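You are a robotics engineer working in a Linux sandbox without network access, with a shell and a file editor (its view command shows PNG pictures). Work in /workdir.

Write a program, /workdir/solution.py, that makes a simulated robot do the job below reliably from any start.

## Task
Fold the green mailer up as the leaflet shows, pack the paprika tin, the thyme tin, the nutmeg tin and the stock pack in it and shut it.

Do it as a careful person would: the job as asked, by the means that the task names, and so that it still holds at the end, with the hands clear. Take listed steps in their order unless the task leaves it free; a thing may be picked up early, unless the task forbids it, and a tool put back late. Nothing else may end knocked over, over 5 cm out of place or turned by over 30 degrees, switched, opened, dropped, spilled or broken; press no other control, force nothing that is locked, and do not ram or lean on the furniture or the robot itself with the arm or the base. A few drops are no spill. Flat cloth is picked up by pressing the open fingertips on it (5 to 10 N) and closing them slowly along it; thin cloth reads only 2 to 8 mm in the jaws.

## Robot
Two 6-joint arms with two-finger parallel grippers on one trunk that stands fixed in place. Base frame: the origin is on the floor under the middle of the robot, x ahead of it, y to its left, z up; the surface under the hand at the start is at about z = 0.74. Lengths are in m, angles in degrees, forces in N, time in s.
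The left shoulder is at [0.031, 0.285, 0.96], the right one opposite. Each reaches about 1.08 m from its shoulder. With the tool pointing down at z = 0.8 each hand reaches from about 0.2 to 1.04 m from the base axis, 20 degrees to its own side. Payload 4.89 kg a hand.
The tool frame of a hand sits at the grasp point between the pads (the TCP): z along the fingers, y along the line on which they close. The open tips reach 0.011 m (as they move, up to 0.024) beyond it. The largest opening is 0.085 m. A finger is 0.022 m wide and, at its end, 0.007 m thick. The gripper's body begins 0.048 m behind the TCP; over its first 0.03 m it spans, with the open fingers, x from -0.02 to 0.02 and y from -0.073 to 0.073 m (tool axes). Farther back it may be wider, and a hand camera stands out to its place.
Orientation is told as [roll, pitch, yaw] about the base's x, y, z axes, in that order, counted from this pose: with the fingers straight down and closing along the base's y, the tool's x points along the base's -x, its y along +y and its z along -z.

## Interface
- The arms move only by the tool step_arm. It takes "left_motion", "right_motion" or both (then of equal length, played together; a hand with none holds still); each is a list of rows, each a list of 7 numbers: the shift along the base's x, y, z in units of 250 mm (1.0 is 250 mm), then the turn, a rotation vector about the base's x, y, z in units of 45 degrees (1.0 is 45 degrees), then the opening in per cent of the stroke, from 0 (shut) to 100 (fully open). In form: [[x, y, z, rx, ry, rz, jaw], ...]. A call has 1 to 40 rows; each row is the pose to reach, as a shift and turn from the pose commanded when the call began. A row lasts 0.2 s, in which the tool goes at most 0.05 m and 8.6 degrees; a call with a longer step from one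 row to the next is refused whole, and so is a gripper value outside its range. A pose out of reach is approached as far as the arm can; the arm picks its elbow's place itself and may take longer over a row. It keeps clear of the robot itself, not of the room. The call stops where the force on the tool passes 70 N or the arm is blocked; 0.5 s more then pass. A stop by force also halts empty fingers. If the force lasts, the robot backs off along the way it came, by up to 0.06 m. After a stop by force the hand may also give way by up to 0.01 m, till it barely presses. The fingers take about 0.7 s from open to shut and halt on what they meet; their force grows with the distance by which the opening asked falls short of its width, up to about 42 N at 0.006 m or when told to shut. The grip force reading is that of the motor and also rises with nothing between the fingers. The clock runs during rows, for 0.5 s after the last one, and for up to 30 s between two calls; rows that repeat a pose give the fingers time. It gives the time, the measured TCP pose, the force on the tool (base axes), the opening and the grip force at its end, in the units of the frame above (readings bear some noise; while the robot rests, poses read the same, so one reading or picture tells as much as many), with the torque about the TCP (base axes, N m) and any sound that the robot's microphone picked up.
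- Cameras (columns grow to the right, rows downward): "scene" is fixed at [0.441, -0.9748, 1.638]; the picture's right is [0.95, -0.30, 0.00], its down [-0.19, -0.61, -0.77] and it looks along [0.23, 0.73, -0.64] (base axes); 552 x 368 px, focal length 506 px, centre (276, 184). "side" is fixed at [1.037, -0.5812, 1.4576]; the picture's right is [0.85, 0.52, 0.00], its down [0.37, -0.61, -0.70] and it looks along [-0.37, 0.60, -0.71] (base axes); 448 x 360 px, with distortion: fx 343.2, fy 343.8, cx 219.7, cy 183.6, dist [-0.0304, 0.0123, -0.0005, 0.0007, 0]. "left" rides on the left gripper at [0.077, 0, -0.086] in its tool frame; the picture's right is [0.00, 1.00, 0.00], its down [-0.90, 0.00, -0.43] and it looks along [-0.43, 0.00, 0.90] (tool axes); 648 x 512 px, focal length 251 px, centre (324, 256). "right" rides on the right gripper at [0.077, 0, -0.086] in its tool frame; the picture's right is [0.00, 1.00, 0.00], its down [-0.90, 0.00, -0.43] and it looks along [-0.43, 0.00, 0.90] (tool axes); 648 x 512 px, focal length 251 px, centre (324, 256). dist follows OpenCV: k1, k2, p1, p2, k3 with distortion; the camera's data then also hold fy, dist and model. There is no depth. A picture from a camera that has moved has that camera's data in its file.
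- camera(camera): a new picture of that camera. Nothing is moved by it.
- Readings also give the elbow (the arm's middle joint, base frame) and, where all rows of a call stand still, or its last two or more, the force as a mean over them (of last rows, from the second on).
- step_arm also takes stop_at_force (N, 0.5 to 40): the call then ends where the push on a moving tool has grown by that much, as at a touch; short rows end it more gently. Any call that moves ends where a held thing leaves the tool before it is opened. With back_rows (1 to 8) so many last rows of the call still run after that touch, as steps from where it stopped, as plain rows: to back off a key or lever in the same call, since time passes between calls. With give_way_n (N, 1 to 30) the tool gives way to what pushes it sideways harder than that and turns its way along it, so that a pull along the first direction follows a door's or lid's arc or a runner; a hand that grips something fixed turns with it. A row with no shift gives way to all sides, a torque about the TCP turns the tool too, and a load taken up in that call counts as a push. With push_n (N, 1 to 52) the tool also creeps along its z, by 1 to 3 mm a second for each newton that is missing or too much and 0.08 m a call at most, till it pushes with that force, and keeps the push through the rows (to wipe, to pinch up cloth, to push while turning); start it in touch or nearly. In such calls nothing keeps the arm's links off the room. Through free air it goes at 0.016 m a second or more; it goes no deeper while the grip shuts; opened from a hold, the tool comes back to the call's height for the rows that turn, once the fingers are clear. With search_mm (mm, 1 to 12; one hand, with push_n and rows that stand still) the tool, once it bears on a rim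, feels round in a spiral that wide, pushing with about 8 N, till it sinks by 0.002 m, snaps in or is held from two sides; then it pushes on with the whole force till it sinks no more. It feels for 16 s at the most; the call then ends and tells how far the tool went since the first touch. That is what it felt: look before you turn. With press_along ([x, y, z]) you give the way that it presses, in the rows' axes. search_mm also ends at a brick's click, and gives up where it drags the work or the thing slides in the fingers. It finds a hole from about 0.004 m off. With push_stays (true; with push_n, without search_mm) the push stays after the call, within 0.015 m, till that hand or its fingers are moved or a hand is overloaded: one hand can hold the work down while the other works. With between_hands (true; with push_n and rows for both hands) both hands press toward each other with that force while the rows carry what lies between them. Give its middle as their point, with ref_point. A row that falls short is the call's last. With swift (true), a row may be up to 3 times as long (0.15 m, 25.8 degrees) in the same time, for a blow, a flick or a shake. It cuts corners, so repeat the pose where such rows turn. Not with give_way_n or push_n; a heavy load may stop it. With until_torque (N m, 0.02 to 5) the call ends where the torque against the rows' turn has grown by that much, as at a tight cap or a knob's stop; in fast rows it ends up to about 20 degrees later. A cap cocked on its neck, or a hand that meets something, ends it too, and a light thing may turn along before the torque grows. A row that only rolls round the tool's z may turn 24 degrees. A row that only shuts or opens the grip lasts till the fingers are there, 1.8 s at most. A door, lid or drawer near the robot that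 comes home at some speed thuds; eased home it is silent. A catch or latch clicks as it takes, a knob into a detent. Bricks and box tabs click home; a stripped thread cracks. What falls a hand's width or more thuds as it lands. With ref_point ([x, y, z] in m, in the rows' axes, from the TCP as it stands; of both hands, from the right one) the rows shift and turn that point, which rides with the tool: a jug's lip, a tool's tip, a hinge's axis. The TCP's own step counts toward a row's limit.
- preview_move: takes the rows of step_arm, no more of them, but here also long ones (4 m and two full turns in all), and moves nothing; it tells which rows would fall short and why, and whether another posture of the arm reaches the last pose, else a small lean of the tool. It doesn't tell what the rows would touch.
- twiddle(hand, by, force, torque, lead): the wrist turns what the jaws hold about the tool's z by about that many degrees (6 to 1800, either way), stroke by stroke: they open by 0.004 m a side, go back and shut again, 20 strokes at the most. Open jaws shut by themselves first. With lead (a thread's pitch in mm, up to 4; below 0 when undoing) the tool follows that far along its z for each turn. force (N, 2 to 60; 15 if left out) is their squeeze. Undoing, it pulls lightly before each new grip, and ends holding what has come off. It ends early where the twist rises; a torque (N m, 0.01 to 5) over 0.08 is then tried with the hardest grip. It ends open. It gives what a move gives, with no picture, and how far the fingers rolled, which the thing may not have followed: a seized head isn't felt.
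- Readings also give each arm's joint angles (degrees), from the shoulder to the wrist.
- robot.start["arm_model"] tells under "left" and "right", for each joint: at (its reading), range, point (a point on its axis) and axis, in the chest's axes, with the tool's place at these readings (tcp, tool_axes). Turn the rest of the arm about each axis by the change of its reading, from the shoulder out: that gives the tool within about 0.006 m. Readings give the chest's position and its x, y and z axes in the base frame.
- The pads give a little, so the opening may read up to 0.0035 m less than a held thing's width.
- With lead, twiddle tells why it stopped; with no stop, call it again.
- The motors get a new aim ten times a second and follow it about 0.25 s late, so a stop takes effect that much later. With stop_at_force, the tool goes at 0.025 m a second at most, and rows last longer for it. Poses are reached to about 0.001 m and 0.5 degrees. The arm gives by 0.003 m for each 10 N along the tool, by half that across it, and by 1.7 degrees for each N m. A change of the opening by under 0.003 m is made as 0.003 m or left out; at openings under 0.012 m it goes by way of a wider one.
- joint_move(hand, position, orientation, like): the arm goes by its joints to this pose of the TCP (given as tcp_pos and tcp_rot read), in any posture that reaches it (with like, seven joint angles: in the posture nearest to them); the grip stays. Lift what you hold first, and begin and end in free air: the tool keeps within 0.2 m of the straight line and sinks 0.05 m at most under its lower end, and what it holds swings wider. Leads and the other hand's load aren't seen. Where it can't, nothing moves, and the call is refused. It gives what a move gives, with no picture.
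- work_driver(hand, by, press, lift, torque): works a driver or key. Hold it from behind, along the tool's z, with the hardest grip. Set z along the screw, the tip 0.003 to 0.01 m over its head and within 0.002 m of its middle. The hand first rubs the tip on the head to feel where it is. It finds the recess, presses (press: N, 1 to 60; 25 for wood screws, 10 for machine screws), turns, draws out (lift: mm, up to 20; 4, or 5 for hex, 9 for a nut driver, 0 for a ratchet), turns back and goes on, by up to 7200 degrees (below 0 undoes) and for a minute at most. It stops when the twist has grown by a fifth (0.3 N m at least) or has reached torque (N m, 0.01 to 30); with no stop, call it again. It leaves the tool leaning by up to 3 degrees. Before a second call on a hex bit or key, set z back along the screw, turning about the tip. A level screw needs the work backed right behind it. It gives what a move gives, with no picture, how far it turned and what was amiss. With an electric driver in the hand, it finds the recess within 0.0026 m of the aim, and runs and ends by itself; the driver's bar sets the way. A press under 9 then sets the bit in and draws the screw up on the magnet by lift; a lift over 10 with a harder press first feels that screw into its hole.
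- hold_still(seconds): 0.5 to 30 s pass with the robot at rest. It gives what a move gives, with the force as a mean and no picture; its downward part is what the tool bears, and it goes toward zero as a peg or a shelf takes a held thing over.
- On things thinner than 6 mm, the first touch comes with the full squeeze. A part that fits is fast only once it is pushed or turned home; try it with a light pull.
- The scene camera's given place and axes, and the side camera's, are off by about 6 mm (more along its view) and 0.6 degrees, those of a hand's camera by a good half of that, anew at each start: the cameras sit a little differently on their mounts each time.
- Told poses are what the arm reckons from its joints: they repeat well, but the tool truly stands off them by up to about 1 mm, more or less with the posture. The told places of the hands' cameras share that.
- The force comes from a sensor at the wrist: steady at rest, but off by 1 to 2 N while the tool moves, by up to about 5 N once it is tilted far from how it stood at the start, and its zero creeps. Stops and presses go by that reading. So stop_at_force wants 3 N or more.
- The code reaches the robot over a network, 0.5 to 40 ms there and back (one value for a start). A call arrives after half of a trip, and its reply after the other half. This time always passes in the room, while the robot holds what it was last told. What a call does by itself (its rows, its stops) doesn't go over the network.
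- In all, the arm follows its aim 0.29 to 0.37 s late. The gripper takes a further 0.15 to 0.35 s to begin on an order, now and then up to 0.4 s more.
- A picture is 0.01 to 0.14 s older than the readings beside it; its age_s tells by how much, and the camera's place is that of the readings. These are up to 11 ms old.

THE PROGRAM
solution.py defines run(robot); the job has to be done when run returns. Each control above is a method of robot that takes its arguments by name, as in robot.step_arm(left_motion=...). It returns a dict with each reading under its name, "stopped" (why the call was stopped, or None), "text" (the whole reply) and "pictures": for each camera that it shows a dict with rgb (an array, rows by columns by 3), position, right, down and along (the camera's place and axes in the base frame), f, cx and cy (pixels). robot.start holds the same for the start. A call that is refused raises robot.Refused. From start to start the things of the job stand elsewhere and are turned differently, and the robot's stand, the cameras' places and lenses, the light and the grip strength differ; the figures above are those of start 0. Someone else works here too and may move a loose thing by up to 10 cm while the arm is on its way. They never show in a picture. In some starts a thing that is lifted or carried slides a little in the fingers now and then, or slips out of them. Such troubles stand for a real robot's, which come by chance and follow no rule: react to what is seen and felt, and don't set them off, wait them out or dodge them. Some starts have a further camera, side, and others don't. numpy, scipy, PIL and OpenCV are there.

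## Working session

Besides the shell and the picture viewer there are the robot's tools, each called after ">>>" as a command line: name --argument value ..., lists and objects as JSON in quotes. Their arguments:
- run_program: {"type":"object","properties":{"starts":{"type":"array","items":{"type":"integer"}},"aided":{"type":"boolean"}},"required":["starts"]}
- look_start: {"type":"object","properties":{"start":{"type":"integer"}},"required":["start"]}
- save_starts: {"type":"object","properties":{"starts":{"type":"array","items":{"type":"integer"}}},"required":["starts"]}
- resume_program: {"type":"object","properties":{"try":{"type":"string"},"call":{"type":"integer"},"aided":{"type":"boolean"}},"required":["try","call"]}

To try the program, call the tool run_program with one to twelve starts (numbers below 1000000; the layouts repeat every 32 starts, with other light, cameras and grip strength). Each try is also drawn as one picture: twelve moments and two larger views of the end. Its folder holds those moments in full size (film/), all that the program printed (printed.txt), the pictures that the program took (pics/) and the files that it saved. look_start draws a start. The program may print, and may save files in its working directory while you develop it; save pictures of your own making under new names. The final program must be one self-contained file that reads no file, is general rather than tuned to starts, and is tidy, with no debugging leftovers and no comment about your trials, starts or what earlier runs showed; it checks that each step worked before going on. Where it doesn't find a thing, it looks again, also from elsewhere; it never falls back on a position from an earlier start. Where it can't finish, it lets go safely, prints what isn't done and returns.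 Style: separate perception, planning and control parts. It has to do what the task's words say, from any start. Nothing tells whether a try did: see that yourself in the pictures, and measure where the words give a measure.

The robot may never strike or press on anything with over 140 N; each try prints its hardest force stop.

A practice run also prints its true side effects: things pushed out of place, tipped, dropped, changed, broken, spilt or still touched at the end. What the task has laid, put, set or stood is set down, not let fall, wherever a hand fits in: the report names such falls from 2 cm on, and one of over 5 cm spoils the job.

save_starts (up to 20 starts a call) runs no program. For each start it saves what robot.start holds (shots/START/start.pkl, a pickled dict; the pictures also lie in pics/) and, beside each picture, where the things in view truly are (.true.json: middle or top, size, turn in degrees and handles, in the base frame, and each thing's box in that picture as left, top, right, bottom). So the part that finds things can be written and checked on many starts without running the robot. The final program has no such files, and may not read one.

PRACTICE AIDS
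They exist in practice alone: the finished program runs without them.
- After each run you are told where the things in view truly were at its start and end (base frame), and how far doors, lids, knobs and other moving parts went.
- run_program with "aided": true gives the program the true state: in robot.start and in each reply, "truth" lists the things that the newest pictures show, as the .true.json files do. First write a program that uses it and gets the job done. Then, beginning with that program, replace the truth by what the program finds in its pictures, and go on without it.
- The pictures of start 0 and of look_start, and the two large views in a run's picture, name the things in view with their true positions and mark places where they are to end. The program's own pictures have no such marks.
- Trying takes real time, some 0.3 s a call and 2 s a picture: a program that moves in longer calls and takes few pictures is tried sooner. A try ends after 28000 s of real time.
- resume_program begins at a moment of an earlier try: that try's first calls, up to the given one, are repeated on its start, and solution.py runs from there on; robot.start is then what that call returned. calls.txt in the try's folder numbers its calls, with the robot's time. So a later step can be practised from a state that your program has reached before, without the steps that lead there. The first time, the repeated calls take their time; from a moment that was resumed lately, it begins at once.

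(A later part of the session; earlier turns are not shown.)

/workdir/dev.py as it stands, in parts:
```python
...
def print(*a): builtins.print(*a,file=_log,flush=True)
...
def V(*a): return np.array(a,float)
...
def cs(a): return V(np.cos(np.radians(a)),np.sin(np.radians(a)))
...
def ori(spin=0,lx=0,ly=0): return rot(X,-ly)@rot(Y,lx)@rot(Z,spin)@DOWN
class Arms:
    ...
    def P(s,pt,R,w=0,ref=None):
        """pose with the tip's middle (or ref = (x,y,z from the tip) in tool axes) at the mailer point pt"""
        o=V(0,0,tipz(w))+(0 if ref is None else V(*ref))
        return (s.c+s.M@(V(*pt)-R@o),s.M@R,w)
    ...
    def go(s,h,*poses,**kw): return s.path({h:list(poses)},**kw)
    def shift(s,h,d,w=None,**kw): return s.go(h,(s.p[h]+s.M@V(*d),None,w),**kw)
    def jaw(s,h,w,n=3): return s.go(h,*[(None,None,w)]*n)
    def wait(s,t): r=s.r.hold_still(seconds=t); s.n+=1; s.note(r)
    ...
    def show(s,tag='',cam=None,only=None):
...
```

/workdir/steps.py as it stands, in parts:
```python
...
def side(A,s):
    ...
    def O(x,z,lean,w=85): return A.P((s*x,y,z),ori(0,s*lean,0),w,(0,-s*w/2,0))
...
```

```bash
cd /workdir && ls && cat dev.py
```

```text
base.py
dev.py
e1.py
e2.py
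e3.py
geo.py
lg
model.py
mont.py
ortho_all.py
pics
runs
shots
solution.py
start0
steps.py
truth_tab.py
import numpy as np, cv2, time, pickle, builtins
from scipy.spatial.transform import Rotation as Rot
np.set_printoptions(precision=1,suppress=True,linewidth=160)
_log=open('log.txt','w')
def print(*a): builtins.print(*a,file=_log,flush=True)
H=('left','right'); SIDE={'left':-1,'right':1}; HAND={-1:'left',1:'right'}
def V(*a): return np.array(a,float)
def rot(ax,deg): return Rot.from_rotvec(np.array(ax,float)/np.linalg.norm(ax)*np.radians(deg)).as_matrix()
X,Y,Z=np.eye(3)
def rpy(r,p,y): return Rot.from_euler('xyz',[r,p,y],degrees=True).as_matrix()@np.diag([-1.,1,-1])
def cs(a): return V(np.cos(np.radians(a)),np.sin(np.radians(a)))
def tipz(w): return -33.2+np.sqrt(57.5**2-(w/2-5.7)**2)
DOWN=np.array([[0,-1,0],[-1,0,0],[0,0,-1.]])   # camera toward the mailer's front, jaws along x
def ori(spin=0,lx=0,ly=0): return rot(X,-ly)@rot(Y,lx)@rot(Z,spin)@DOWN
class Arms:
    """all in mm, base frame"""
    def __init__(s,robot):
        s.r=robot; s.T={}; s.p={}; s.R={}; s.n=0; s.loose=set(); s.t0=time.time(); s.note(robot.start)
        for h in H: s.sync(h)
        s.w={h:min(85,max(0,robot.start[h+'_width']*1000)) for h in H}
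        s.w={h:0 if w<1.5 else 85 if w>83 else w for h,w in s.w.items()}
        s.frame()
    def note(s,r):
        if 'left_tcp_pos' in r: s.last=r
        if 'truth' in r:
            t=r['truth']; t=t['things'] if isinstance(t,dict) else t
            s.fresh=[x['name'].replace('green mailer ','') for x in t]
            for x in t: s.T[x['name'].replace('green mailer ','')]=x
    def sync(s,h): s.p[h]=np.array(s.last[h+'_tcp_pos'])*1000; s.R[h]=rpy(*s.last[h+'_tcp_rot'])
    def truth_frame(s):
        m=s.T['green mailer']; c=V(*m['centre'][:2],0.74)*1000; a=m['yaw']
        num=0;den=0
        for n,t in s.T.items():
            k={'left outer wall':(-103.3,0),'right outer wall':(103.3,0),'front wall':(0,-59),'back wall':(0,59)}.get(n)
            if k and n in s.fresh:
                d=(rot(Z,a).T@(V(*t['pivot'])*1000-c))[:2]; num+=k[0]*d[1]-k[1]*d[0]; den+=k[0]**2+k[1]**2
        return c,a+np.clip(np.degrees(num/(den+1e4)),-.5,.5)
    def frame(s): s.c,s.a=s.truth_frame(); s.M=rot(Z,s.a)
    def P(s,pt,R,w=0,ref=None):
        """pose with the tip's middle (or ref = (x,y,z from the tip) in tool axes) at the mailer point pt"""
        o=V(0,0,tipz(w))+(0 if ref is None else V(*ref))
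        return (s.c+s.M@(V(*pt)-R@o),s.M@R,w)
    def path(s,paths,v=40,wv=8,**kw):
        N=len(next(iter(paths.values()))); cur={h:(s.p[h],s.R[h],s.w[h]) for h in paths}; P={h:[] for h in paths}
        for i in range(N):
            n=1; seg={}
            for h in paths:
                p,R,j=paths[h][i]; p0,R0,j0=cur[h]
                p=p0 if p is None else np.array(p,float); R=R0 if R is None else R; j=j0 if j is None else j
                rv=Rot.from_matrix(R@R0.T).as_rotvec()
                n=int(max(n,np.ceil(np.linalg.norm(p-p0)/v),np.ceil(np.degrees(np.linalg.norm(rv))/wv))); seg[h]=(p0,R0,p-p0,rv,j); cur[h]=(p,R,j)
            for h in paths:
                p0,R0,d,rv,j=seg[h]
                P[h]+=[(p0+d*k/n,Rot.from_rotvec(rv*k/n).as_matrix()@R0,j) for k in range(1,n+1)]
        n=len(next(iter(P.values()))); a=0; again=0
        while a<n:
            args={h+'_motion':[[float(x) for x in(*((p-s.p[h])/250),*(Rot.from_matrix(R@s.R[h].T).as_rotvec(degrees=True)/45),j/.85)] for p,R,j in P[h][a:a+40]] for h in P}
            r=s.r.step_arm(**args,**kw); s.n+=1; s.note(r)
            for h in P: s.p[h],s.R[h],s.w[h]=P[h][a:a+40][-1]
            if r['stopped']:
                for h in P: s.sync(h)
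                if 'held thing left' in r['stopped'] and again<3:
                    print('   (left the tool)'); k=int(r['stopped'].split('row ')[1].split()[0])
                    return s.path({h:P[h][min(a+k-1,n-1):] for h in P},v=v,wv=wv,**kw)
                if 'changed by' not in r['stopped']: print('   stopped:',r['stopped'][:150])
                break
            for h in P:
                e=np.linalg.norm(s.p[h]-V(*r[h+'_tcp_pos'])*1000)
                if 'push_n' in kw or 'give_way_n' in kw: s.sync(h)
                elif h in s.loose: s.sync(h); s.loose.discard(h)
                elif e>9: print('   off by',h,round(e),r['text'][:200].replace('\n',' ')); s.sync(h)
            a+=40
        return r
    def go(s,h,*poses,**kw): return s.path({h:list(poses)},**kw)
    def shift(s,h,d,w=None,**kw): return s.go(h,(s.p[h]+s.M@V(*d),None,w),**kw)
    def jaw(s,h,w,n=3): return s.go(h,*[(None,None,w)]*n)
    def wait(s,t): r=s.r.hold_still(seconds=t); s.n+=1; s.note(r)
    def press(s,h,f): return s.go(h,(None,None,None),push_n=f,push_stays=True,press_along=[0,0,-1])
    def unpress(s,h,up=25): s.loose.add(h); return s.go(h,(s.p[h]-s.R[h][:,2]*up,None,None))
    def cam(s,c):
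        r=s.r.camera(camera=c); s.n+=1; s.note(r); return r['pictures'][c]
    def tip(s,h):
        r=s.last; return s.M.T@(V(*r[h+'_tcp_pos'])*1000+rpy(*r[h+'_tcp_rot'])@V(0,0,tipz(r[h+'_width']*1000))-s.c)
    def F(s,h): return s.M.T@s.last[h+'_force']
    def ang(s,k): return {''.join(w[0] for w in n.split()).upper():t.get('now') for n,t in s.T.items()}.get(k)
    def show(s,tag='',cam=None,only=None):
        r=s.last
        for c in (cam or '').split(): s.cam(c)
        ab=lambda n:''.join(w[0] for w in n.split()).upper(); f=lambda v:','.join('%.0f'%x for x in v)
        c,a=s.truth_frame(); m=s.T['green mailer']
        snd=[l for l in r['text'].split('\n') if 'sound' in l.lower() or 'click' in l.lower() or 'thud' in l.lower()]
        print('#%d'%s.n,tag,'t%.0f'%r['time'],' '.join('%s(%s) F(%s) w%.0f'%(h[0],f(s.tip(h)),f(s.F(h)),r[h+'_width']*1000) for h in H),
          '| M(%s) %.1f%s'%(f((s.M.T@(c-s.c))[:2]),a-s.a,' tilt%s'%m['tilt'] if m['tilt'] else ''),
          ' '.join('%s=%.0f%s'%(ab(n),t['now'],'' if n in s.fresh else '?') for n,t in sorted(s.T.items()) if 'now' in t and abs(t['now'])>1.5 and (not only or any(o in ab(n) for o in only.split()))),*snd)
```

```bash
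cd /workdir && cat steps.py e3.py && cat e2.py && cat model.py
```

```text
def hold(A,h,pt,R,w,f,high=80,low=13):
    A.go(h,A.P((*pt,high),R,w),A.P((*pt,low+3),R,w),A.P((*pt,low),R,w)); A.go(h,A.P((*pt,-4),R,w),v=2,stop_at_force=3); A.press(h,f)
def back(A):
    A.frame(); h='right'; tipc=(0,0,-5.5)
    R=ori(0,0,0); RW=ori(-90,70,0)
    A.path({'left':[A.P((-60,-104,60),R,0),A.P((-40,-104,10),R,0)],h:[A.P((170,150,90),ori(-45,35),0),A.P((115,252,40),RW,0,tipc)]})
    A.go('left',A.P((-40,-104,-4),R,0),v=3); A.show('seesaw')
    A.go(h,A.P((105,252,26),RW,0,tipc),A.P((66,252,26),RW,0,tipc),v=20); A.show('under')
    A.go('left',A.P((-40,-104,6),R,0),A.P((-40,-104,8),R,0),v=2); A.show('let go')
    R=ori(0,0,-25); A.go('left',A.P((-40,-95,40),R,85),A.P((-25,-10,45),R,85),A.P((-25,-10,25),R,85)); A.go('left',A.P((-25,-10,9),R,85),v=5); A.press('left',25); A.show('held')
    def out(a,r,x,spin,lx,ly):
        c,s=cs(a); return A.P((x,59+r*c+13*s,1.5+r*s-13*c),ori(spin,lx,ly),0,tipc)
    def lid(a): return out(a,194,66,np.interp(a,[15,90],[-90,0]),np.interp(a,[15,90],[70,50]),np.interp(a,[15,100],[0,5]))
    for aa in ((15,20,30),(40,50,60),(70,80,90,100,110)):
        A.go(h,*[lid(a) for a in aa],v=30); A.show('arc %d'%aa[-1])
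    A.go(h,*[lid(a) for a in (90,70,55,45)]); A.show('released','side')
    A.unpress('left'); A.shift('left',(0,0,50)); A.frame()
    hold(A,'left',(-150,-25),ori(-90,-35,0),45,35,100); A.show('held')
    A.go(h,*[lid(a) for a in (55,70,85,100,112,122)]); A.show('lid')
    A.go(h,out(122,190,55,0,40,10),out(121,100,30,0,35,10),out(118,47,-20,0,30,15),v=30); A.show('down')
    A.go(h,*[out(a,47,-20,0,30,10) for a in (130,140,148)],v=8); A.show('push')
    A.wait(6); A.show('dwell')
    A.go(h,*[out(a,47,-20,0,35,l) for a,l in ((130,10),(115,15),(100,22),(80,30))]); A.show('released','side')
    A.go(h,A.P((120,110,90),ori(0,40,15),0),A.P((230,80,120),ori(20,30,0),0),A.P((220,-100,110),ori(60,20,-10),0)); A.unpress('left'); A.shift('left',(0,0,70))
def front(A):
    A.frame()
    hold(A,'left',(-35,10),ori(0,-0,0),85,35,100); A.show('held')
    def out(a,r=50,x=55):
        c,s=cs(a); t=np.interp(a,[0,60,145],[45,45,25]); R=ori(90,20,-t)
        return A.P((x,-59-r*c-7*s,1.5+r*s-7*c),R,0,(0,0,-5.5))
    R=ori(90,20,-45)
    A.go('right',A.P((80,-160,60),R,0),A.P((55,-160,-25),R,0),A.P((55,-125,-25),R,0))
    A.go('right',A.P((55,-104,-20),R,0),A.P((55,-104,-5),R,0),v=8); A.show('up')
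    A.go('right',*[out(b) for b in range(20,121,10)],v=12); A.show('push')
    A.go('right',*[out(b) for b in (130,140,146,149)],v=12); A.show('push')
    A.wait(6); A.show('dwell')
    A.go('right',*[out(b) for b in range(135,60,-15)]); A.show('released','side')
def side_hold(A,s,f=35):
    h=HAND[-s]; A.frame(); hold(A,h,(-s*75,-8),ori(0,0,0),85,f,90,low=11)
def ear(A,s,e,top=153,z=20,dwell=5):
    h=HAND[s]
    def at(a,r=40,z=z):
        c,sn=cs(a); d=V(c,sn); n=V(sn,-c); q=V(100,-61)+r*d+(1.5+7*abs(n[0])+11*abs(n[1]))*n
        R=ori(0,s*np.interp(a,[70,120],[50,15]),np.interp(a,[25,60],[0,-22])) if e>0 else ori(0,s*np.interp(a,[30,120],[35,15]),0)
        return A.P((s*q[0],-e*q[1],z),R,0,(0,0,-4))
    R=ori(0,s*(50 if e>0 else 35),0)
    A.go(h,A.P((s*190,e*20,50),R,0),A.P((s*190,e*95,35),R,0),A.P((s*150,e*95,z),R,0))
    A.go(h,*[at(a) for a in range(-20,101,20)],v=25); A.show('ear 100')
    A.go(h,*[at(a) for a in np.linspace(100,top,5)[1:]],v=15); A.show('ear top')
    A.wait(dwell); A.show('dwell')
    A.go(h,*[at(a) for a in (135,115,95,75,60)]); A.show('ear back')
    A.shift(h,(s*30,0,10)); A.show('free',h)
def side(A,s):
    h=HAND[s]; y=0; A.frame()
    def O(x,z,lean,w=85): return A.P((s*x,y,z),ori(0,s*lean,0),w,(0,-s*w/2,0))
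    A.go(h,O(250,60,15),O(236,20,4),O(236,6,4),O(236,4,4)); A.go(h,O(236,-4,4),v=1.5,stop_at_force=3); A.show('table')
    z0=A.tip(h)[2]-42.5*np.sin(np.radians(4)); print(z0)
    A.go(h,O(228,z0,4),O(221,z0,4),v=3); A.show('edge')
    for aa in ((3,6,10,15,20),(30,40,55,70)):
        A.go(h,*[O(155+66*cs(a)[0],z0+66*cs(a)[1],np.interp(a,[0,70],[4,20])) for a in aa],v=12); A.show('curl')
    A.go(h,O(170,42,25),v=10); A.show('C')
    A.go(h,O(150,58,30),O(129,69,35),v=12); A.show('D')
    A.go(h,O(105,74,40),O(80,70,45),v=12); A.show('D2','side')
    A.go(h,O(66,56,45),v=6); A.show('E'); A.wait(3); A.show('dwell',h)
    A.go(h,O(80,72,45),O(105,76,50),O(130,66,55),O(140,36,55),v=15); A.show('F','side')
    A.go(h,O(120,30,55),O(106,25,55),v=10); A.show('G')
    def pinch(d):
        c,sn=cs(d); p=V(96.6-35*c-1.5*sn,59.6-35*sn+1.5*c)-V(104.8,24.6)
        return O(104.8,24.6,np.degrees(np.arctan2(p[1],-p[0])),np.linalg.norm(p))
    for d in (-25,0,20,40,55,70,82):
        A.go(h,pinch(d),pinch(d),v=10); A.show('pinch %d'%d)
    p,R,w=pinch(90); A.go(h,(p,R,0),(p,R,0),(p,R,0)); A.show('shut',h); print(A.last['text'][-300:])
    A.jaw(h,35); A.show('open'); A.shift(h,(0,0,70)); A.show('up',h+' side')
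def run(robot):
    A=Arms(robot)
    A.go('right',A.P((190,90,55),ori(0,45,10),0),A.P((220,0,80),ori(0,20,0),85))
    side(A,1)
    print('wall',time.time()-A.t0)
def drag(A,goal,yaw,f=10,w=30):
    A.frame(); R=ori(0); at={'left':(-135,0),'right':(135,0)}
    A.path({h:[A.P((*at[h],50),R,w),A.P((*at[h],8),R,w)] for h in H})
    A.path({h:[A.P((*at[h],3),R,w),A.P((*at[h],1),R,w)] for h in H},v=3)
    A.path({h:[(None,None,None)]*3 for h in H},push_n=f); A.show('pressed')
    d=(yaw-A.a+180)%360-180; P={h:[] for h in H}; g=V(*goal,740)
    for k in np.linspace(0,1,6)[1:]:
        for h in H: P[h].append((A.c+(g-A.c)*k+rot(Z,d*k+1e-9)@(A.p[h]-A.c),rot(Z,d*k+1e-9)@A.R[h],None))
    A.path(P,v=20,wv=6,push_n=f); A.show('moved')
    A.path({h:[(A.p[h]+V(0,0,10),None,None),(A.p[h]+V(0,0,50),None,None)] for h in H})
    A.frame(); print('dragged',A.c,A.a,'goal',goal,yaw)
def hold(A,h,pt,R,w,f):
    A.go(h,A.P((*pt,80),R,w),A.P((*pt,14),R,w),A.P((*pt,10),R,w)); A.go(h,A.P((*pt,-4),R,w),v=1.5,stop_at_force=3); A.press(h,f)
def front(A):
    A.go('right',A.P((150,-100,100),ori(45),0))
    hold(A,'left',(-35,5),ori(0,0,25),85,35); A.show('held')
    def out(a,r=50,x=50):
        c,s=cs(a); t=np.interp(a,[0,60,145],[45,45,20]); R=ori(90,15,-t)
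        return A.P((x,-59-r*c-7*s,1.5+r*s-7*c),R,0,(0,0,-5.5))
    R=ori(90,15,-45)
    A.go('right',A.P((60,-160,60),R,0),A.P((50,-160,-25),R,0),A.P((50,-125,-25),R,0))
    A.go('right',A.P((50,-100,-20),R,0),A.P((50,-100,-5),R,0),v=8); A.show('up')
    A.go('right',*[out(b) for b in range(20,121,10)],v=12); A.show('push')
    A.go('right',*[out(b) for b in (130,140,146,150)],v=12); A.show('push')
    A.wait(6); A.show('dwell')
    A.go('right',*[out(b) for b in range(135,60,-15)]); A.show('released')
    A.shift('right',(0,-20,60),w=85)
def back(A):
    A.frame(); R=ori(90,0,5); ref=(0,-42.5,0)
    print((A.M.T@A.P((0,0,0),R,85)[1])[:,1])
    A.shift('left',(0,0,20)); hold(A,'left',(-45,10),ori(0,0,-15),85,25); A.show('held')
    A.go('right',A.P((150,-60,150),ori(90),85),A.P((150,200,100),ori(90),85))
def run(robot):
    A=Arms(robot); edge=555
    drag(A,(edge+79,0),-60); drag(A,(edge+79,0),-90); drag(A,(edge+79,0),-90)
    front(A); back(A); A.show('end','right side scene')
    print('wall',time.time()-A.t0)
"""Offline geometry (mm): gripper, arm, mailer."""
import numpy as np, cv2, pickle
from scipy.spatial.transform import Rotation as Rot
from scipy.spatial import ConvexHull
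from scipy.optimize import least_squares
def V(*a): return np.array(a,float)
def rot(ax,deg): return Rot.from_rotvec(np.array(ax,float)/np.linalg.norm(ax)*np.radians(deg)).as_matrix()
def prism(yz,hx): return np.array([[s*hx,y,z] for y,z in yz for s in(-1,1)],float)
def link(a,b,r,hx):
    t=np.radians(np.arange(0,360,45)); c=np.stack([np.cos(t),np.sin(t)],1)*r
    return prism(np.vstack([c+a,c+b]),hx)
def cyl(a,b,r,n=12):
    a=V(*a);b=V(*b);d=(b-a)/np.linalg.norm(b-a);u=np.cross(d,[.3,.5,.81]);u/=np.linalg.norm(u);v=np.cross(d,u);t=np.arange(n)*2*np.pi/n
    c=r*(np.outer(np.cos(t),u)+np.outer(np.sin(t),v)); return np.vstack([c+a,c+b])
def box(c,h,R=np.eye(3)): return np.array([[x,y,z] for x in(-1,1) for y in(-1,1) for z in(-1,1)])*h@R.T+c
def tipz(w): return -77.5+np.sqrt(57.5**2-(w/2-5.7)**2)+44.3
def gripper(w):
    """convex parts in the tool frame, opening w mm"""
    P={}; t=tipz(w); g=w/2
    sp=V(13.2,-77.5); fp=V(g+7.5,t-44.3); q=np.radians(40.06)-np.arctan2(*(fp-sp))
    cp=fp+V(18,-6.5); dp=V(30.6,-83.5); de=dp+V(31.5*np.cos(q)+4.1*np.sin(q),31.5*np.sin(q)-4.1*np.cos(q))
    for s,n in((1,'+'),(-1,'-')):
        m=V(1,s,1)
        P['pad'+n]=prism([(g,t),(g+2,t),(g+5.5,t-1.6),(g+7.3,t-5),(g+7.3,t-37.5),(g,t-37.5)],11)*m
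        P['back'+n]=prism([(g+5,t-5),(g+10,t-7),(g+13.5,t-12),(g+13.5,t-44),(g+2,t-44)],9)*m
        P['foll'+n]=link(fp,cp,6,9)*m
        P['spring'+n]=link(sp,fp,6,19.5)*m
        P['coup'+n]=link(cp,de,6,13.5)*m
        P['drv'+n]=link(dp,de,6,9)*m
    P['palm']=np.vstack([prism([(-12,-65),(12,-65),(-38,-80),(38,-80),(-42,-95),(42,-95)],15),cyl((0,0,-100),(0,0,-101),37.5)])
    P['body']=cyl((0,0,-100),(0,0,-145),38)
    P['flange']=cyl((0,0,-145),(0,0,-290),42)
    Rc=rot([0,1,0],-25.5)
    P['cam']=box(V(77,0,-86)+Rc@V(0,0,-13),V(14,21,13),Rc)
    P['stalk']=cyl((30,0,-125),(80,0,-100),7)
    P['box']=box(V(-50,0,-108),V(11,18,18))
    return P
OUT={ # name: parent, hinge point, axis, outline
'base':(None,None,None,[(-103.3,-59),(103.3,-59),(103.3,59),(-103.3,59)]),
'FW':('base',(0,-59),(-1,0),[(-100,-59),(-100,-117),(100,-117),(100,-59)]),
'BW':('base',(0,59),(1,0),[(-100,59),(-100,117),(100,117),(100,59)]),
'L':('BW',(0,117),(1,0),[(-92,117),(-92,231.5),(92,231.5),(92,117)]),
'TF':('L',(0,231.5),(1,0),[(-88,231.5),(-88,266),(-83,278),(-70,284),(70,284),(83,278),(88,266),(88,231.5)])}
for s,n in((1,'R'),(-1,'L')):
    f=lambda pts,sy=1:[(s*x,sy*y) for x,y in pts]
    ear=[(100,63),(151,63),(155,67),(155,100),(132,113),(100,115)]
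    OUT[n+'FE']=('FW',(s*100,0),(0,-s),f(ear,-1)); OUT[n+'BE']=('BW',(s*100,0),(0,-s),f(ear))
    OUT[n+'OW']=('base',(s*103.3,0),(0,-s),f([(103.3,-60),(161.4,-60),(161.4,60),(103.3,60)]))
    OUT[n+'WT']=(n+'OW',(s*161.4,0),(0,-s),f([(161.4,-56),(168.1,-56),(168.1,56),(161.4,56)]))
    OUT[n+'IW']=(n+'WT',(s*168.1,0),(0,-s),f([(168.1,-56),(225.3,-53.5),(225.3,53.5),(168.1,56)]))
    OUT[n+'LW']=('L',(s*92,0),(0,-s),f([(92,120),(104,123),(114,130),(126,144),(141,168),(141,208),(92,225)]))
def poses(ang):
    T={}
    for n,(par,hp,ax,o) in OUT.items():
        if par is None: T[n]=(np.eye(3),np.zeros(3)); continue
        R=rot([*ax,0],ang.get(n,0)+1e-9); h=V(*hp,1.5); Rp,tp=T[par]; T[n]=(Rp@R,Rp@(h-R@h)+tp)
    return T
def mailer(ang):
    T=poses(ang); return {n:np.array([[x,y,z] for x,y in OUT[n][3] for z in(0,3)])@T[n][0].T+T[n][1] for n in OUT}
def gjk(A,B):
    """distance of two convex point sets (0 if they meet)"""
    v=A.mean(0)-B.mean(0); S=[]
    from scipy.optimize import nnls
    for it in range(40):
        w=A[np.argmin(A@v)]-B[np.argmax(B@v)]
        if S and v@v-v@w<1e-2*max(1,np.linalg.norm(v)): break
        S.append(w); M=np.array(S).T
        lam,_=nnls(np.vstack([M,np.full(len(S),1e4)]),V(0,0,0,1e4)); lam/=lam.sum(); v=M@lam; S=[s for s,l in zip(S,lam) if l>1e-9]
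        if v@v<1e-3: return 0.
    return float(np.linalg.norm(v))
def depth(A,B):
    D=(A[:,None]-B[None]).reshape(-1,3); return float(-ConvexHull(D).equations[:,3].max())
def near(PA,PB,lim):
    out=[]
    for a,A in PA.items():
        for b,B in PB.items():
            if (A.min(0)-B.max(0)>lim).any() or (B.min(0)-A.max(0)>lim).any(): continue
            d=gjk(A,B)
            if d==0: d=-depth(A,B)
            if d<lim: out.append((round(d,1),a,b))
    return sorted(out)
AM=pickle.load(open('/workdir/shots/0/start.pkl','rb'))['arm_model']
def fk(h,q):
    m=AM[h]; R=np.eye(3); t=np.zeros(3); pts=[]
    for i in range(7):
        p=V(*m['point'][i])*1000+V(0,0,960); pts.append(R@p+t)
        if i==2: continue
        Ri=rot(m['axis'][i],q[i]-m['at'][i]+1e-9); t=R@(p-Ri@p)+t; R=R@Ri
    return R@(V(*m['tcp'])*1000+V(0,0,960))+t, R@np.array(m['tool_axes']).T, pts
def ik(h,p,R,q0=None):
    q0=np.array(AM[h]['at'] if q0 is None else q0,float)
    def f(q):
        a,b,_=fk(h,q); return np.r_[a-p,Rot.from_matrix(b@R.T).as_rotvec()*300,q[2]]
    r=least_squares(f,q0,max_nfev=60); return r.x,np.abs(r.fun).max()
def arm(h,q):
    _,_,p=fk(h,q); u=lambda v:v/np.linalg.norm(v)
    a=u(p[5]-p[4]); b=u(p[6]-p[5])
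    return {'fore':cyl(p[3],p[4],45),'w1':cyl(p[4]-a*45,p[5],42),'w2':cyl(p[5]-b*55,p[6],42)}
def place(P,p,R): return {k:v@R.T+p for k,v in P.items()}
def draw(im,P,proj,col):
    for v in P.values():
        q=proj(v); cv2.polylines(im,[cv2.convexHull(np.round(q*16).astype('i4'))],True,col,1,cv2.LINE_AA,4)
```

```bash
cd /workdir && cat lg && ./lg && ls runs | tail -5 && ls runs/026_start30 runs/026_start30/pics runs/026_start30/film && cat mont.py && cat truth_tab.py
```

```text
#!/bin/bash
d=$(ls -d /workdir/runs/* | tail -1); echo $d; cat $d/log.txt | cut -c1-${1:-230}
/workdir/runs/026_start30
#3 table t166 l(-76,-8,3) F(-2,-5,35) w86 r(194,1,3) F(-0,-0,2) w85 | M(0,0) -0.0 BW=81? FW=85 LFE=-10 RBE=87 RFE=89
0.40696397647880245
#4 edge t168 l(-76,-8,3) F(-2,-5,35) w86 r(181,-0,4) F(6,1,-0) w85 | M(0,0) -0.0 BW=81? FW=85 LFE=-10 RBE=87 RFE=89
#5 curl t170 l(-76,-8,3) F(-2,-5,35) w86 r(178,0,30) F(5,1,-0) w86 | M(0,0) -0.0 BW=81? FW=85 LFE=-10 RBE=87 RFE=89 RIW=8 ROW=3 RWT=8
#6 curl t172 l(-76,-8,3) F(-2,-5,35) w86 r(138,0,78) F(2,2,-1) w85 | M(0,0) -0.0 BW=81? FW=85? LFE=-10 RBE=87 RFE=89 RIW=17 ROW=4 RWT=55
#7 C t173 l(-76,-8,3) F(-2,-5,35) w86 r(132,-1,61) F(2,1,-1) w85 | M(0,0) -0.0 BW=81? FW=85? LFE=-10 RBE=87 RFE=89 RIW=14 ROW=4 RWT=61
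#8 D t175 l(-76,-8,3) F(-2,-5,35) w86 r(95,-0,94) F(3,-2,-2) w85 | M(0,0) -0.0 BW=81? FW=85? LFE=-10 RBE=87 RFE=89 RIW=13 ROW=36 RWT=74
#10 D2 t176 l(-76,-8,3) F(-2,-5,34) w86 r(51,-0,101) F(2,0,-2) w85 | M(0,0) -0.0 BW=81? FW=85 LFE=-10 RBE=87 RFE=89 RIW=13 ROW=75 RWT=82
#11 E t178 l(-76,-8,3) F(-2,-5,35) w86 r(37,-0,88) F(3,0,1) w86 | M(0,0) -0.0 BW=81? FW=85? LFE=-10 RBE=112 RFE=93 RIW=12 ROW=91 RWT=82
#13 dwell t181 l(-76,-7,3) F(-2,-5,34) w86 r(37,-0,88) F(3,0,1) w86 | M(0,0) -0.0 BW=81? FW=85? LFE=-10 RBE=112 RFE=93 RIW=12 ROW=91 RWT=82
#15 F t184 l(-76,-7,3) F(-2,-4,34) w86 r(118,-0,73) F(5,-2,0) w85 | M(0,0) 0.2 BW=81? FW=85? LFE=-10 RBE=87 RFE=89 RIW=7 ROW=36 RWT=96
   off by right 11 time: 185.8 left_tcp_pos: [0.6142, 0.0842, 0.7531] left_tcp_rot: [0.1, -0.3, 1.9] left_force: [-4.5, 0.5, 33.6] left_still pressing with: 35 left_ft_torque: [0.14, 0.25, -0.5] left_width: 0.086 left_g
#16 G t186 l(-75,-7,3) F(-1,-4,34) w86 r(84,0,68) F(8,-3,21) w79 | M(0,0) 0.2 BW=81? FW=85? LFE=-10 RBE=87 RFE=89 RIW=2 ROW=75 RWT=88
#17 pinch -25 t188 l(-75,-7,3) F(-0,-5,34) w86 r(83,0,46) F(-0,-0,9) w70 | M(0,0) 0.2 BW=81? FW=85 LFE=-10 RBE=84 RFE=89 RIW=25 ROW=65 RWT=82
#18 pinch 0 t190 l(-75,-7,3) F(-1,-5,34) w86 r(80,0,40) F(-3,-0,10) w67 | M(0,0) 0.2 BW=81? FW=85 LFE=-10 RBE=94 RFE=89 RIW=66 ROW=73 RWT=48
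#19 pinch 20 t191 l(-75,-7,3) F(-0,-5,34) w86 r(79,0,38) F(-10,-1,13) w66 | M(0,0) 0.2 BW=81? FW=85 LFE=-10 RBE=102 RFE=89 RIW=86 ROW=80 RWT=30
#20 pinch 40 t192 l(-76,-7,3) F(-0,-3,34) w86 r(79,1,37) F(-14,-1,21) w66 | M(0,0) 0.2 BW=81? FW=85 LFE=-10 RBE=104 RFE=89 RIW=97 ROW=83 RWT=21
   off by right 10 time: 193.1 left_tcp_pos: [0.6143, 0.0847, 0.7531] left_tcp_rot: [-0.1, -0.3, 2.0] left_force: [-3.5, 0.1, 34.2] left_still pressing with: 35 left_ft_torque: [0.05, 0.19, -0.49] left_width: 0.086 left
#21 pinch 55 t193 l(-76,-7,3) F(-0,-3,34) w86 r(81,1,36) F(-19,-1,24) w66 | M(0,0) 0.2 BW=81? FW=85 LFE=-10 RBE=105 RFE=89 RIW=102 ROW=84 RWT=17
#22 pinch 70 t195 l(-75,-7,3) F(3,-4,35) w86 r(91,1,34) F(-27,1,26) w65 | M(4,1) -0.0 BW=81? FW=85? LFE=-10 RBE=88 RFE=88 RIW=110 ROW=79 RWT=13
#23 pinch 82 t197 l(-74,-7,2) F(5,-3,34) w87 r(95,0,30) F(-29,1,22) w61 | M(9,1) -0.0 BW=81? FW=85? LFE=-10 RBE=88 RFE=88 RIW=108 ROW=78 RWT=15
#25 shut t198 l(-73,-7,2) F(7,-3,34) w87 r(96,0,30) F(-30,-1,24) w61 | M(10,1) -0.0 BW=81? FW=85? LFE=-10 RBE=88 RFE=88 RIW=108 ROW=78 RWT=15
per_force: 18.3
right_joint angles: [19.0, 37.5, 0.0, 95.3, 132.6, 91.1, 17.3]
right_elbow: [0.3021, -0.3291, 1.2968]
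right joints allow a turn about the tool's z of: [150.0, -190.0]
chest position: [-0.0011, 0.0004, 0.96]
chest axes: [[1.0, 0.0, 0.0013], [0.0, 1.0, -0.0005], [-0.0013, 0.0005, 1.0]]
   off by right 15 time: 202.4 left_tcp_pos: [0.6149, 0.0817, 0.7527] left_tcp_rot: [-1.3, -0.4, 2.2] left_force: [-3.4, -7.4, 34.1] left_mean force: [-3.53, -7.12, 34.12] left_still pressing with: 35 left_ft_torque: [-
#26 open t202 l(-73,-7,2) F(7,-4,34) w87 r(87,1,33) F(-22,2,8) w39 | M(10,1) -0.2 BW=81? FW=85? LFE=-10 RBE=88 RFE=87 RIW=88 ROW=74 RWT=33
   (left the tool)
#30 up t204 l(-73,-7,2) F(7,-4,34) w87 r(87,1,103) F(-1,0,-1) w36 | M(11,1) -0.3 BW=81? FW=85 LFE=-10 RBE=85 RFE=85 RIW=62 ROW=50? RWT=40
wall 80.9388222694397
022_start30
023_start30
024_start30
025_start30
026_start30
runs/026_start30:
calls.txt
film
film.png
log.txt
pics
printed.txt
solution.py

runs/026_start30/film:
00_99s.png
01_105s.png
02_112s.png
03_129s.png
04_136s.png
05_144s.png
06_152s.png
07_161s.png
08_170s.png
09_192s.png
10_202s.png
11_204s.png

runs/026_start30/pics:
127_side.json
127_side.png
131_right.json
131_right.png
133_side.json
133_side.png
144_right.json
144_right.png
149_right.json
149_right.png
150_side.json
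150_side.png
import sys,cv2,glob,numpy as np
# usage: mont.py run out cols scale name...
run=glob.glob('runs/%03d_*'%int(sys.argv[1]))[0]; cols=int(sys.argv[2]); sc=float(sys.argv[3]); ims=[]
fs=[]
for n in sys.argv[4:]:
    crop=None
    if ':' in n: n,crop=n.split(':'); crop=[int(x) for x in crop.split(',')]
    fs+=[(f,crop) for f in sorted(glob.glob(f'{run}/pics/{n}*.png') if not n.startswith('film') else glob.glob(f'{run}/{n}*.png'))]
for f,crop in fs:
    im=cv2.imread(f)
    if crop: im=im[crop[1]:crop[3],crop[0]:crop[2]]
    im=cv2.resize(im,None,fx=sc,fy=sc,interpolation=cv2.INTER_CUBIC if sc>1 else cv2.INTER_AREA)
    im=(255*(im/255.)**0.75).astype('u1')
    cv2.putText(im,f.split('/')[-1][:-4],(3,14),0,.5,(0,0,255),1); ims.append(im)
h=max(i.shape[0] for i in ims); w=max(i.shape[1] for i in ims)
ims=[np.pad(i,((0,h-i.shape[0]),(0,w-i.shape[1]),(0,0))) for i in ims]
while len(ims)%cols: ims.append(ims[0]*0)
cv2.imwrite('pics/m.png',np.vstack([np.hstack(ims[i:i+cols]) for i in range(0,len(ims),cols)]))
import json,glob,numpy as np,pickle
def load(s):
    T={}
    for f in glob.glob(f'shots/{s}/pics/*.true.json'):
        for t in json.load(open(f))['things']: T[t['name']]=t
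    return T
if __name__=='__main__':
  names=set()
  for s in range(32):
    T=load(s); names|=set(T)
    m=T['green mailer']
    print(s,m['centre'],m['size'],m['yaw'],T['green mailer inside']['size'],'|',*[ (n[:3],T[n]['centre'][:2],T[n]['size'] if s<0 else T[n]['yaw']) for n in ['paprika tin','thyme tin','nutmeg tin','stock pack'] if n in T])
  print(names)
  print({tuple(load(s)[n]['size']) for s in range(32) for n in ['paprika tin','thyme tin','nutmeg tin','stock pack'] if n in load(s)})
```

View /workdir/start0/pics/000_scene.png

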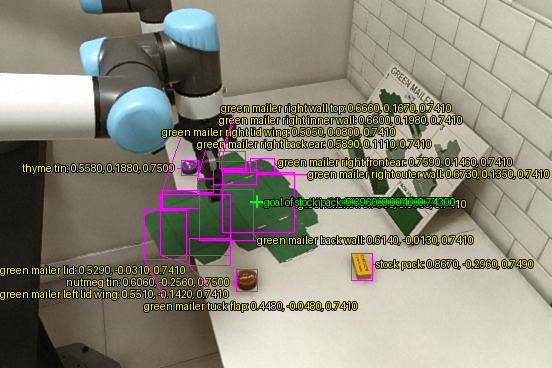

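```bash
cd /workdir && python mont.py 26 3 1.0 127_side 133_side 150_side 131_right 144_right 149_right
```

```text
(no output)
```

View /workdir/pics/m.png

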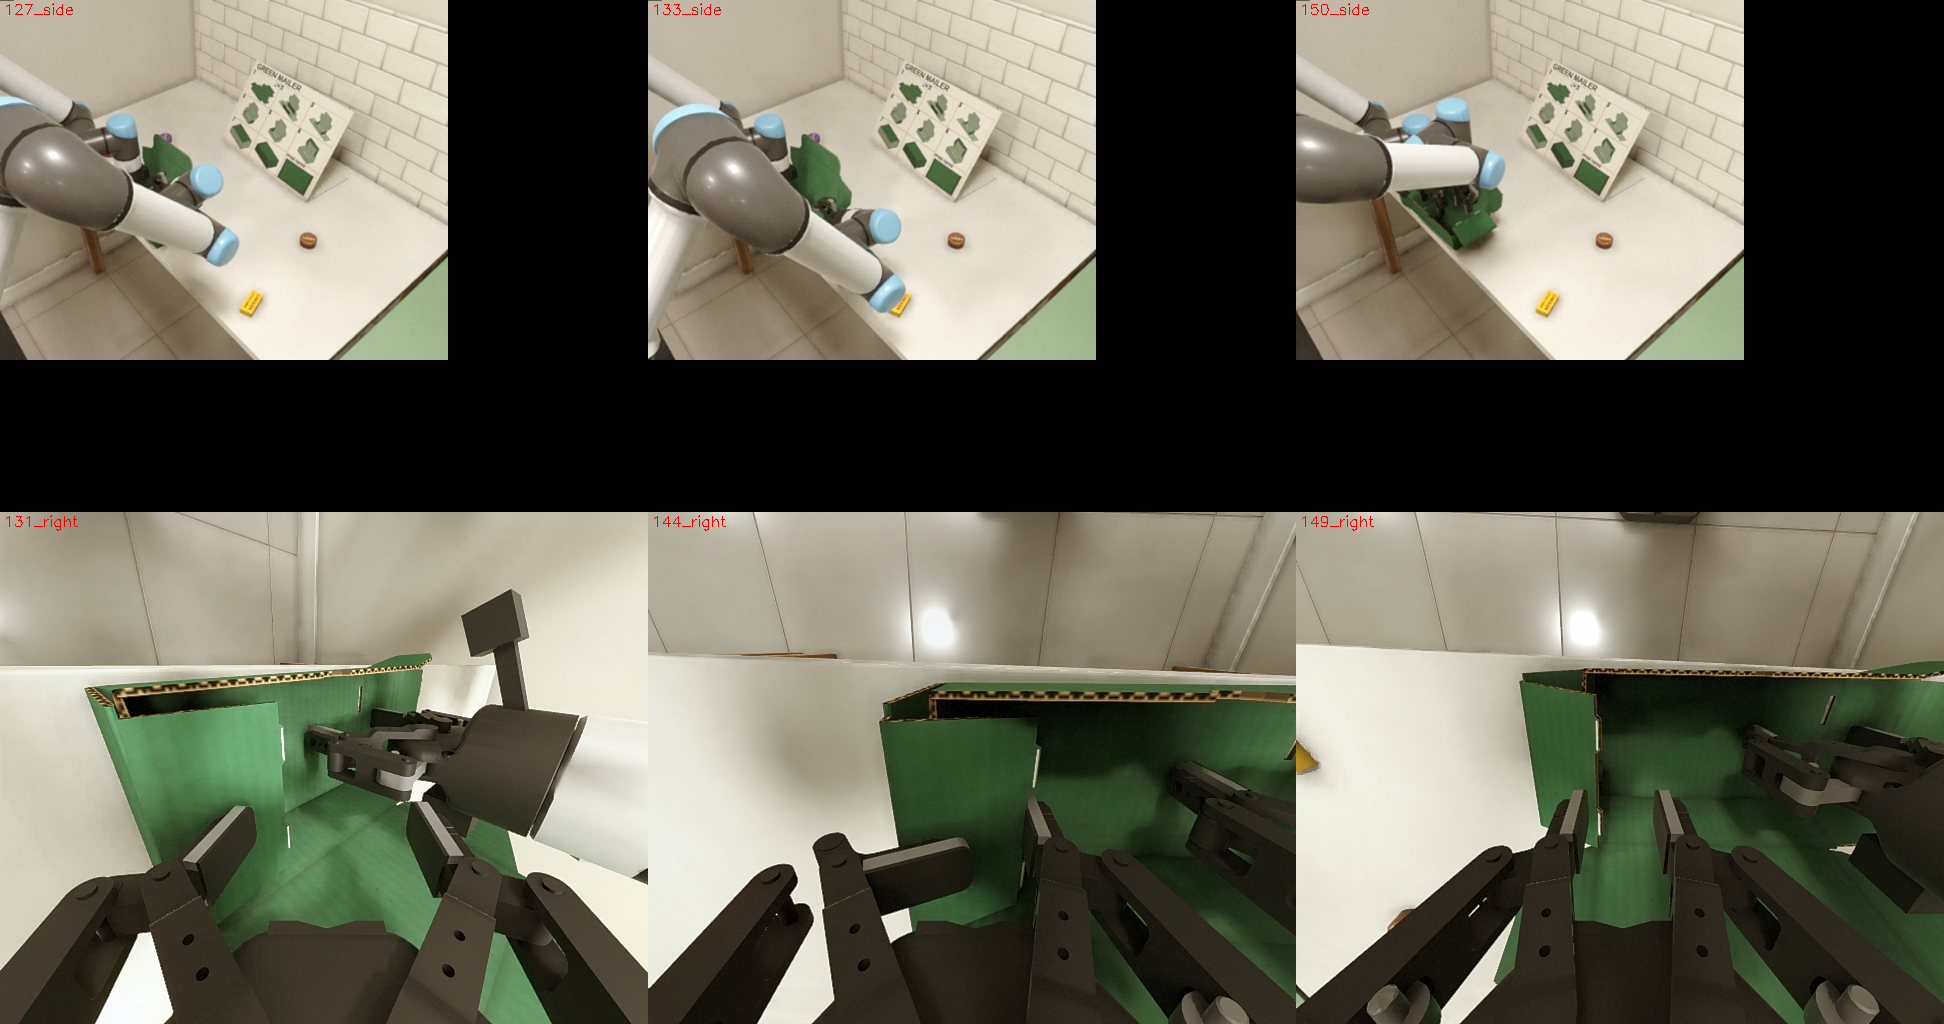

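```bash
cd /workdir && python - <<'E'
s=open('steps.py').read()
i=s.index("    A.go(h,O(170,42,25),v=10); A.show('C')")
s=s[:i]+'''    A.go(h,O(170,42,25),O(150,58,30),O(129,69,35),O(105,74,40),O(80,70,45),O(68,60,45),v=12); A.show('E')
    A.wait(2)
    A.go(h,O(80,72,45),O(105,80,50),O(135,82,55),O(175,70,60),O(205,35,68),v=25); A.show('released',h)
def roll(A,s,y=0):
    h=HAND[s]
    def VP(o,i,w=None):
        d=V(*i)-V(*o); g=np.linalg.norm(d); w=g if w is None else w
        return A.P((s*(o[0]+i[0])/2,y,(o[1]+i[1])/2),ori(0,s*np.degrees(np.arctan2(d[1],-d[0])),0),w)
    A.go(h,VP((190,25),(166,86)),VP((190,25),(166,86)),VP((190,25),(166,86))); A.show('ready')
    for o,i in (((155,24),(130,85)),((133,24),(105,85)),((118,24),(84,80)),((108,24),(68,67))):
        A.go(h,VP(o,i),v=10); A.show('in %d'%i[0])
    def pinch(d,w=None):
        c,sn=cs(d); return VP((105,24.6),(96.6-35*c-1.5*sn,59.6-35*sn+1.5*c),w)
    for d in (0,20,40,55,70,82):
        A.go(h,pinch(d),pinch(d),v=10); A.show('pinch %d'%d,h if d==55 else None)
    A.go(h,*[pinch(90,0)]*3); A.show('shut',h); print(A.last['text'][-300:])
    A.jaw(h,35); A.show('open'); A.shift(h,(0,0,70)); A.show('up',h+' side')
'''
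open('steps.py','w').write(s)
e=open('e3.py').read().replace("    side(A,1)\n","    side(A,1); roll(A,1)\n")
open('e3.py','w').write(e)
E
cat dev.py steps.py e3.py > solution.py
```

```text
(no output)
```

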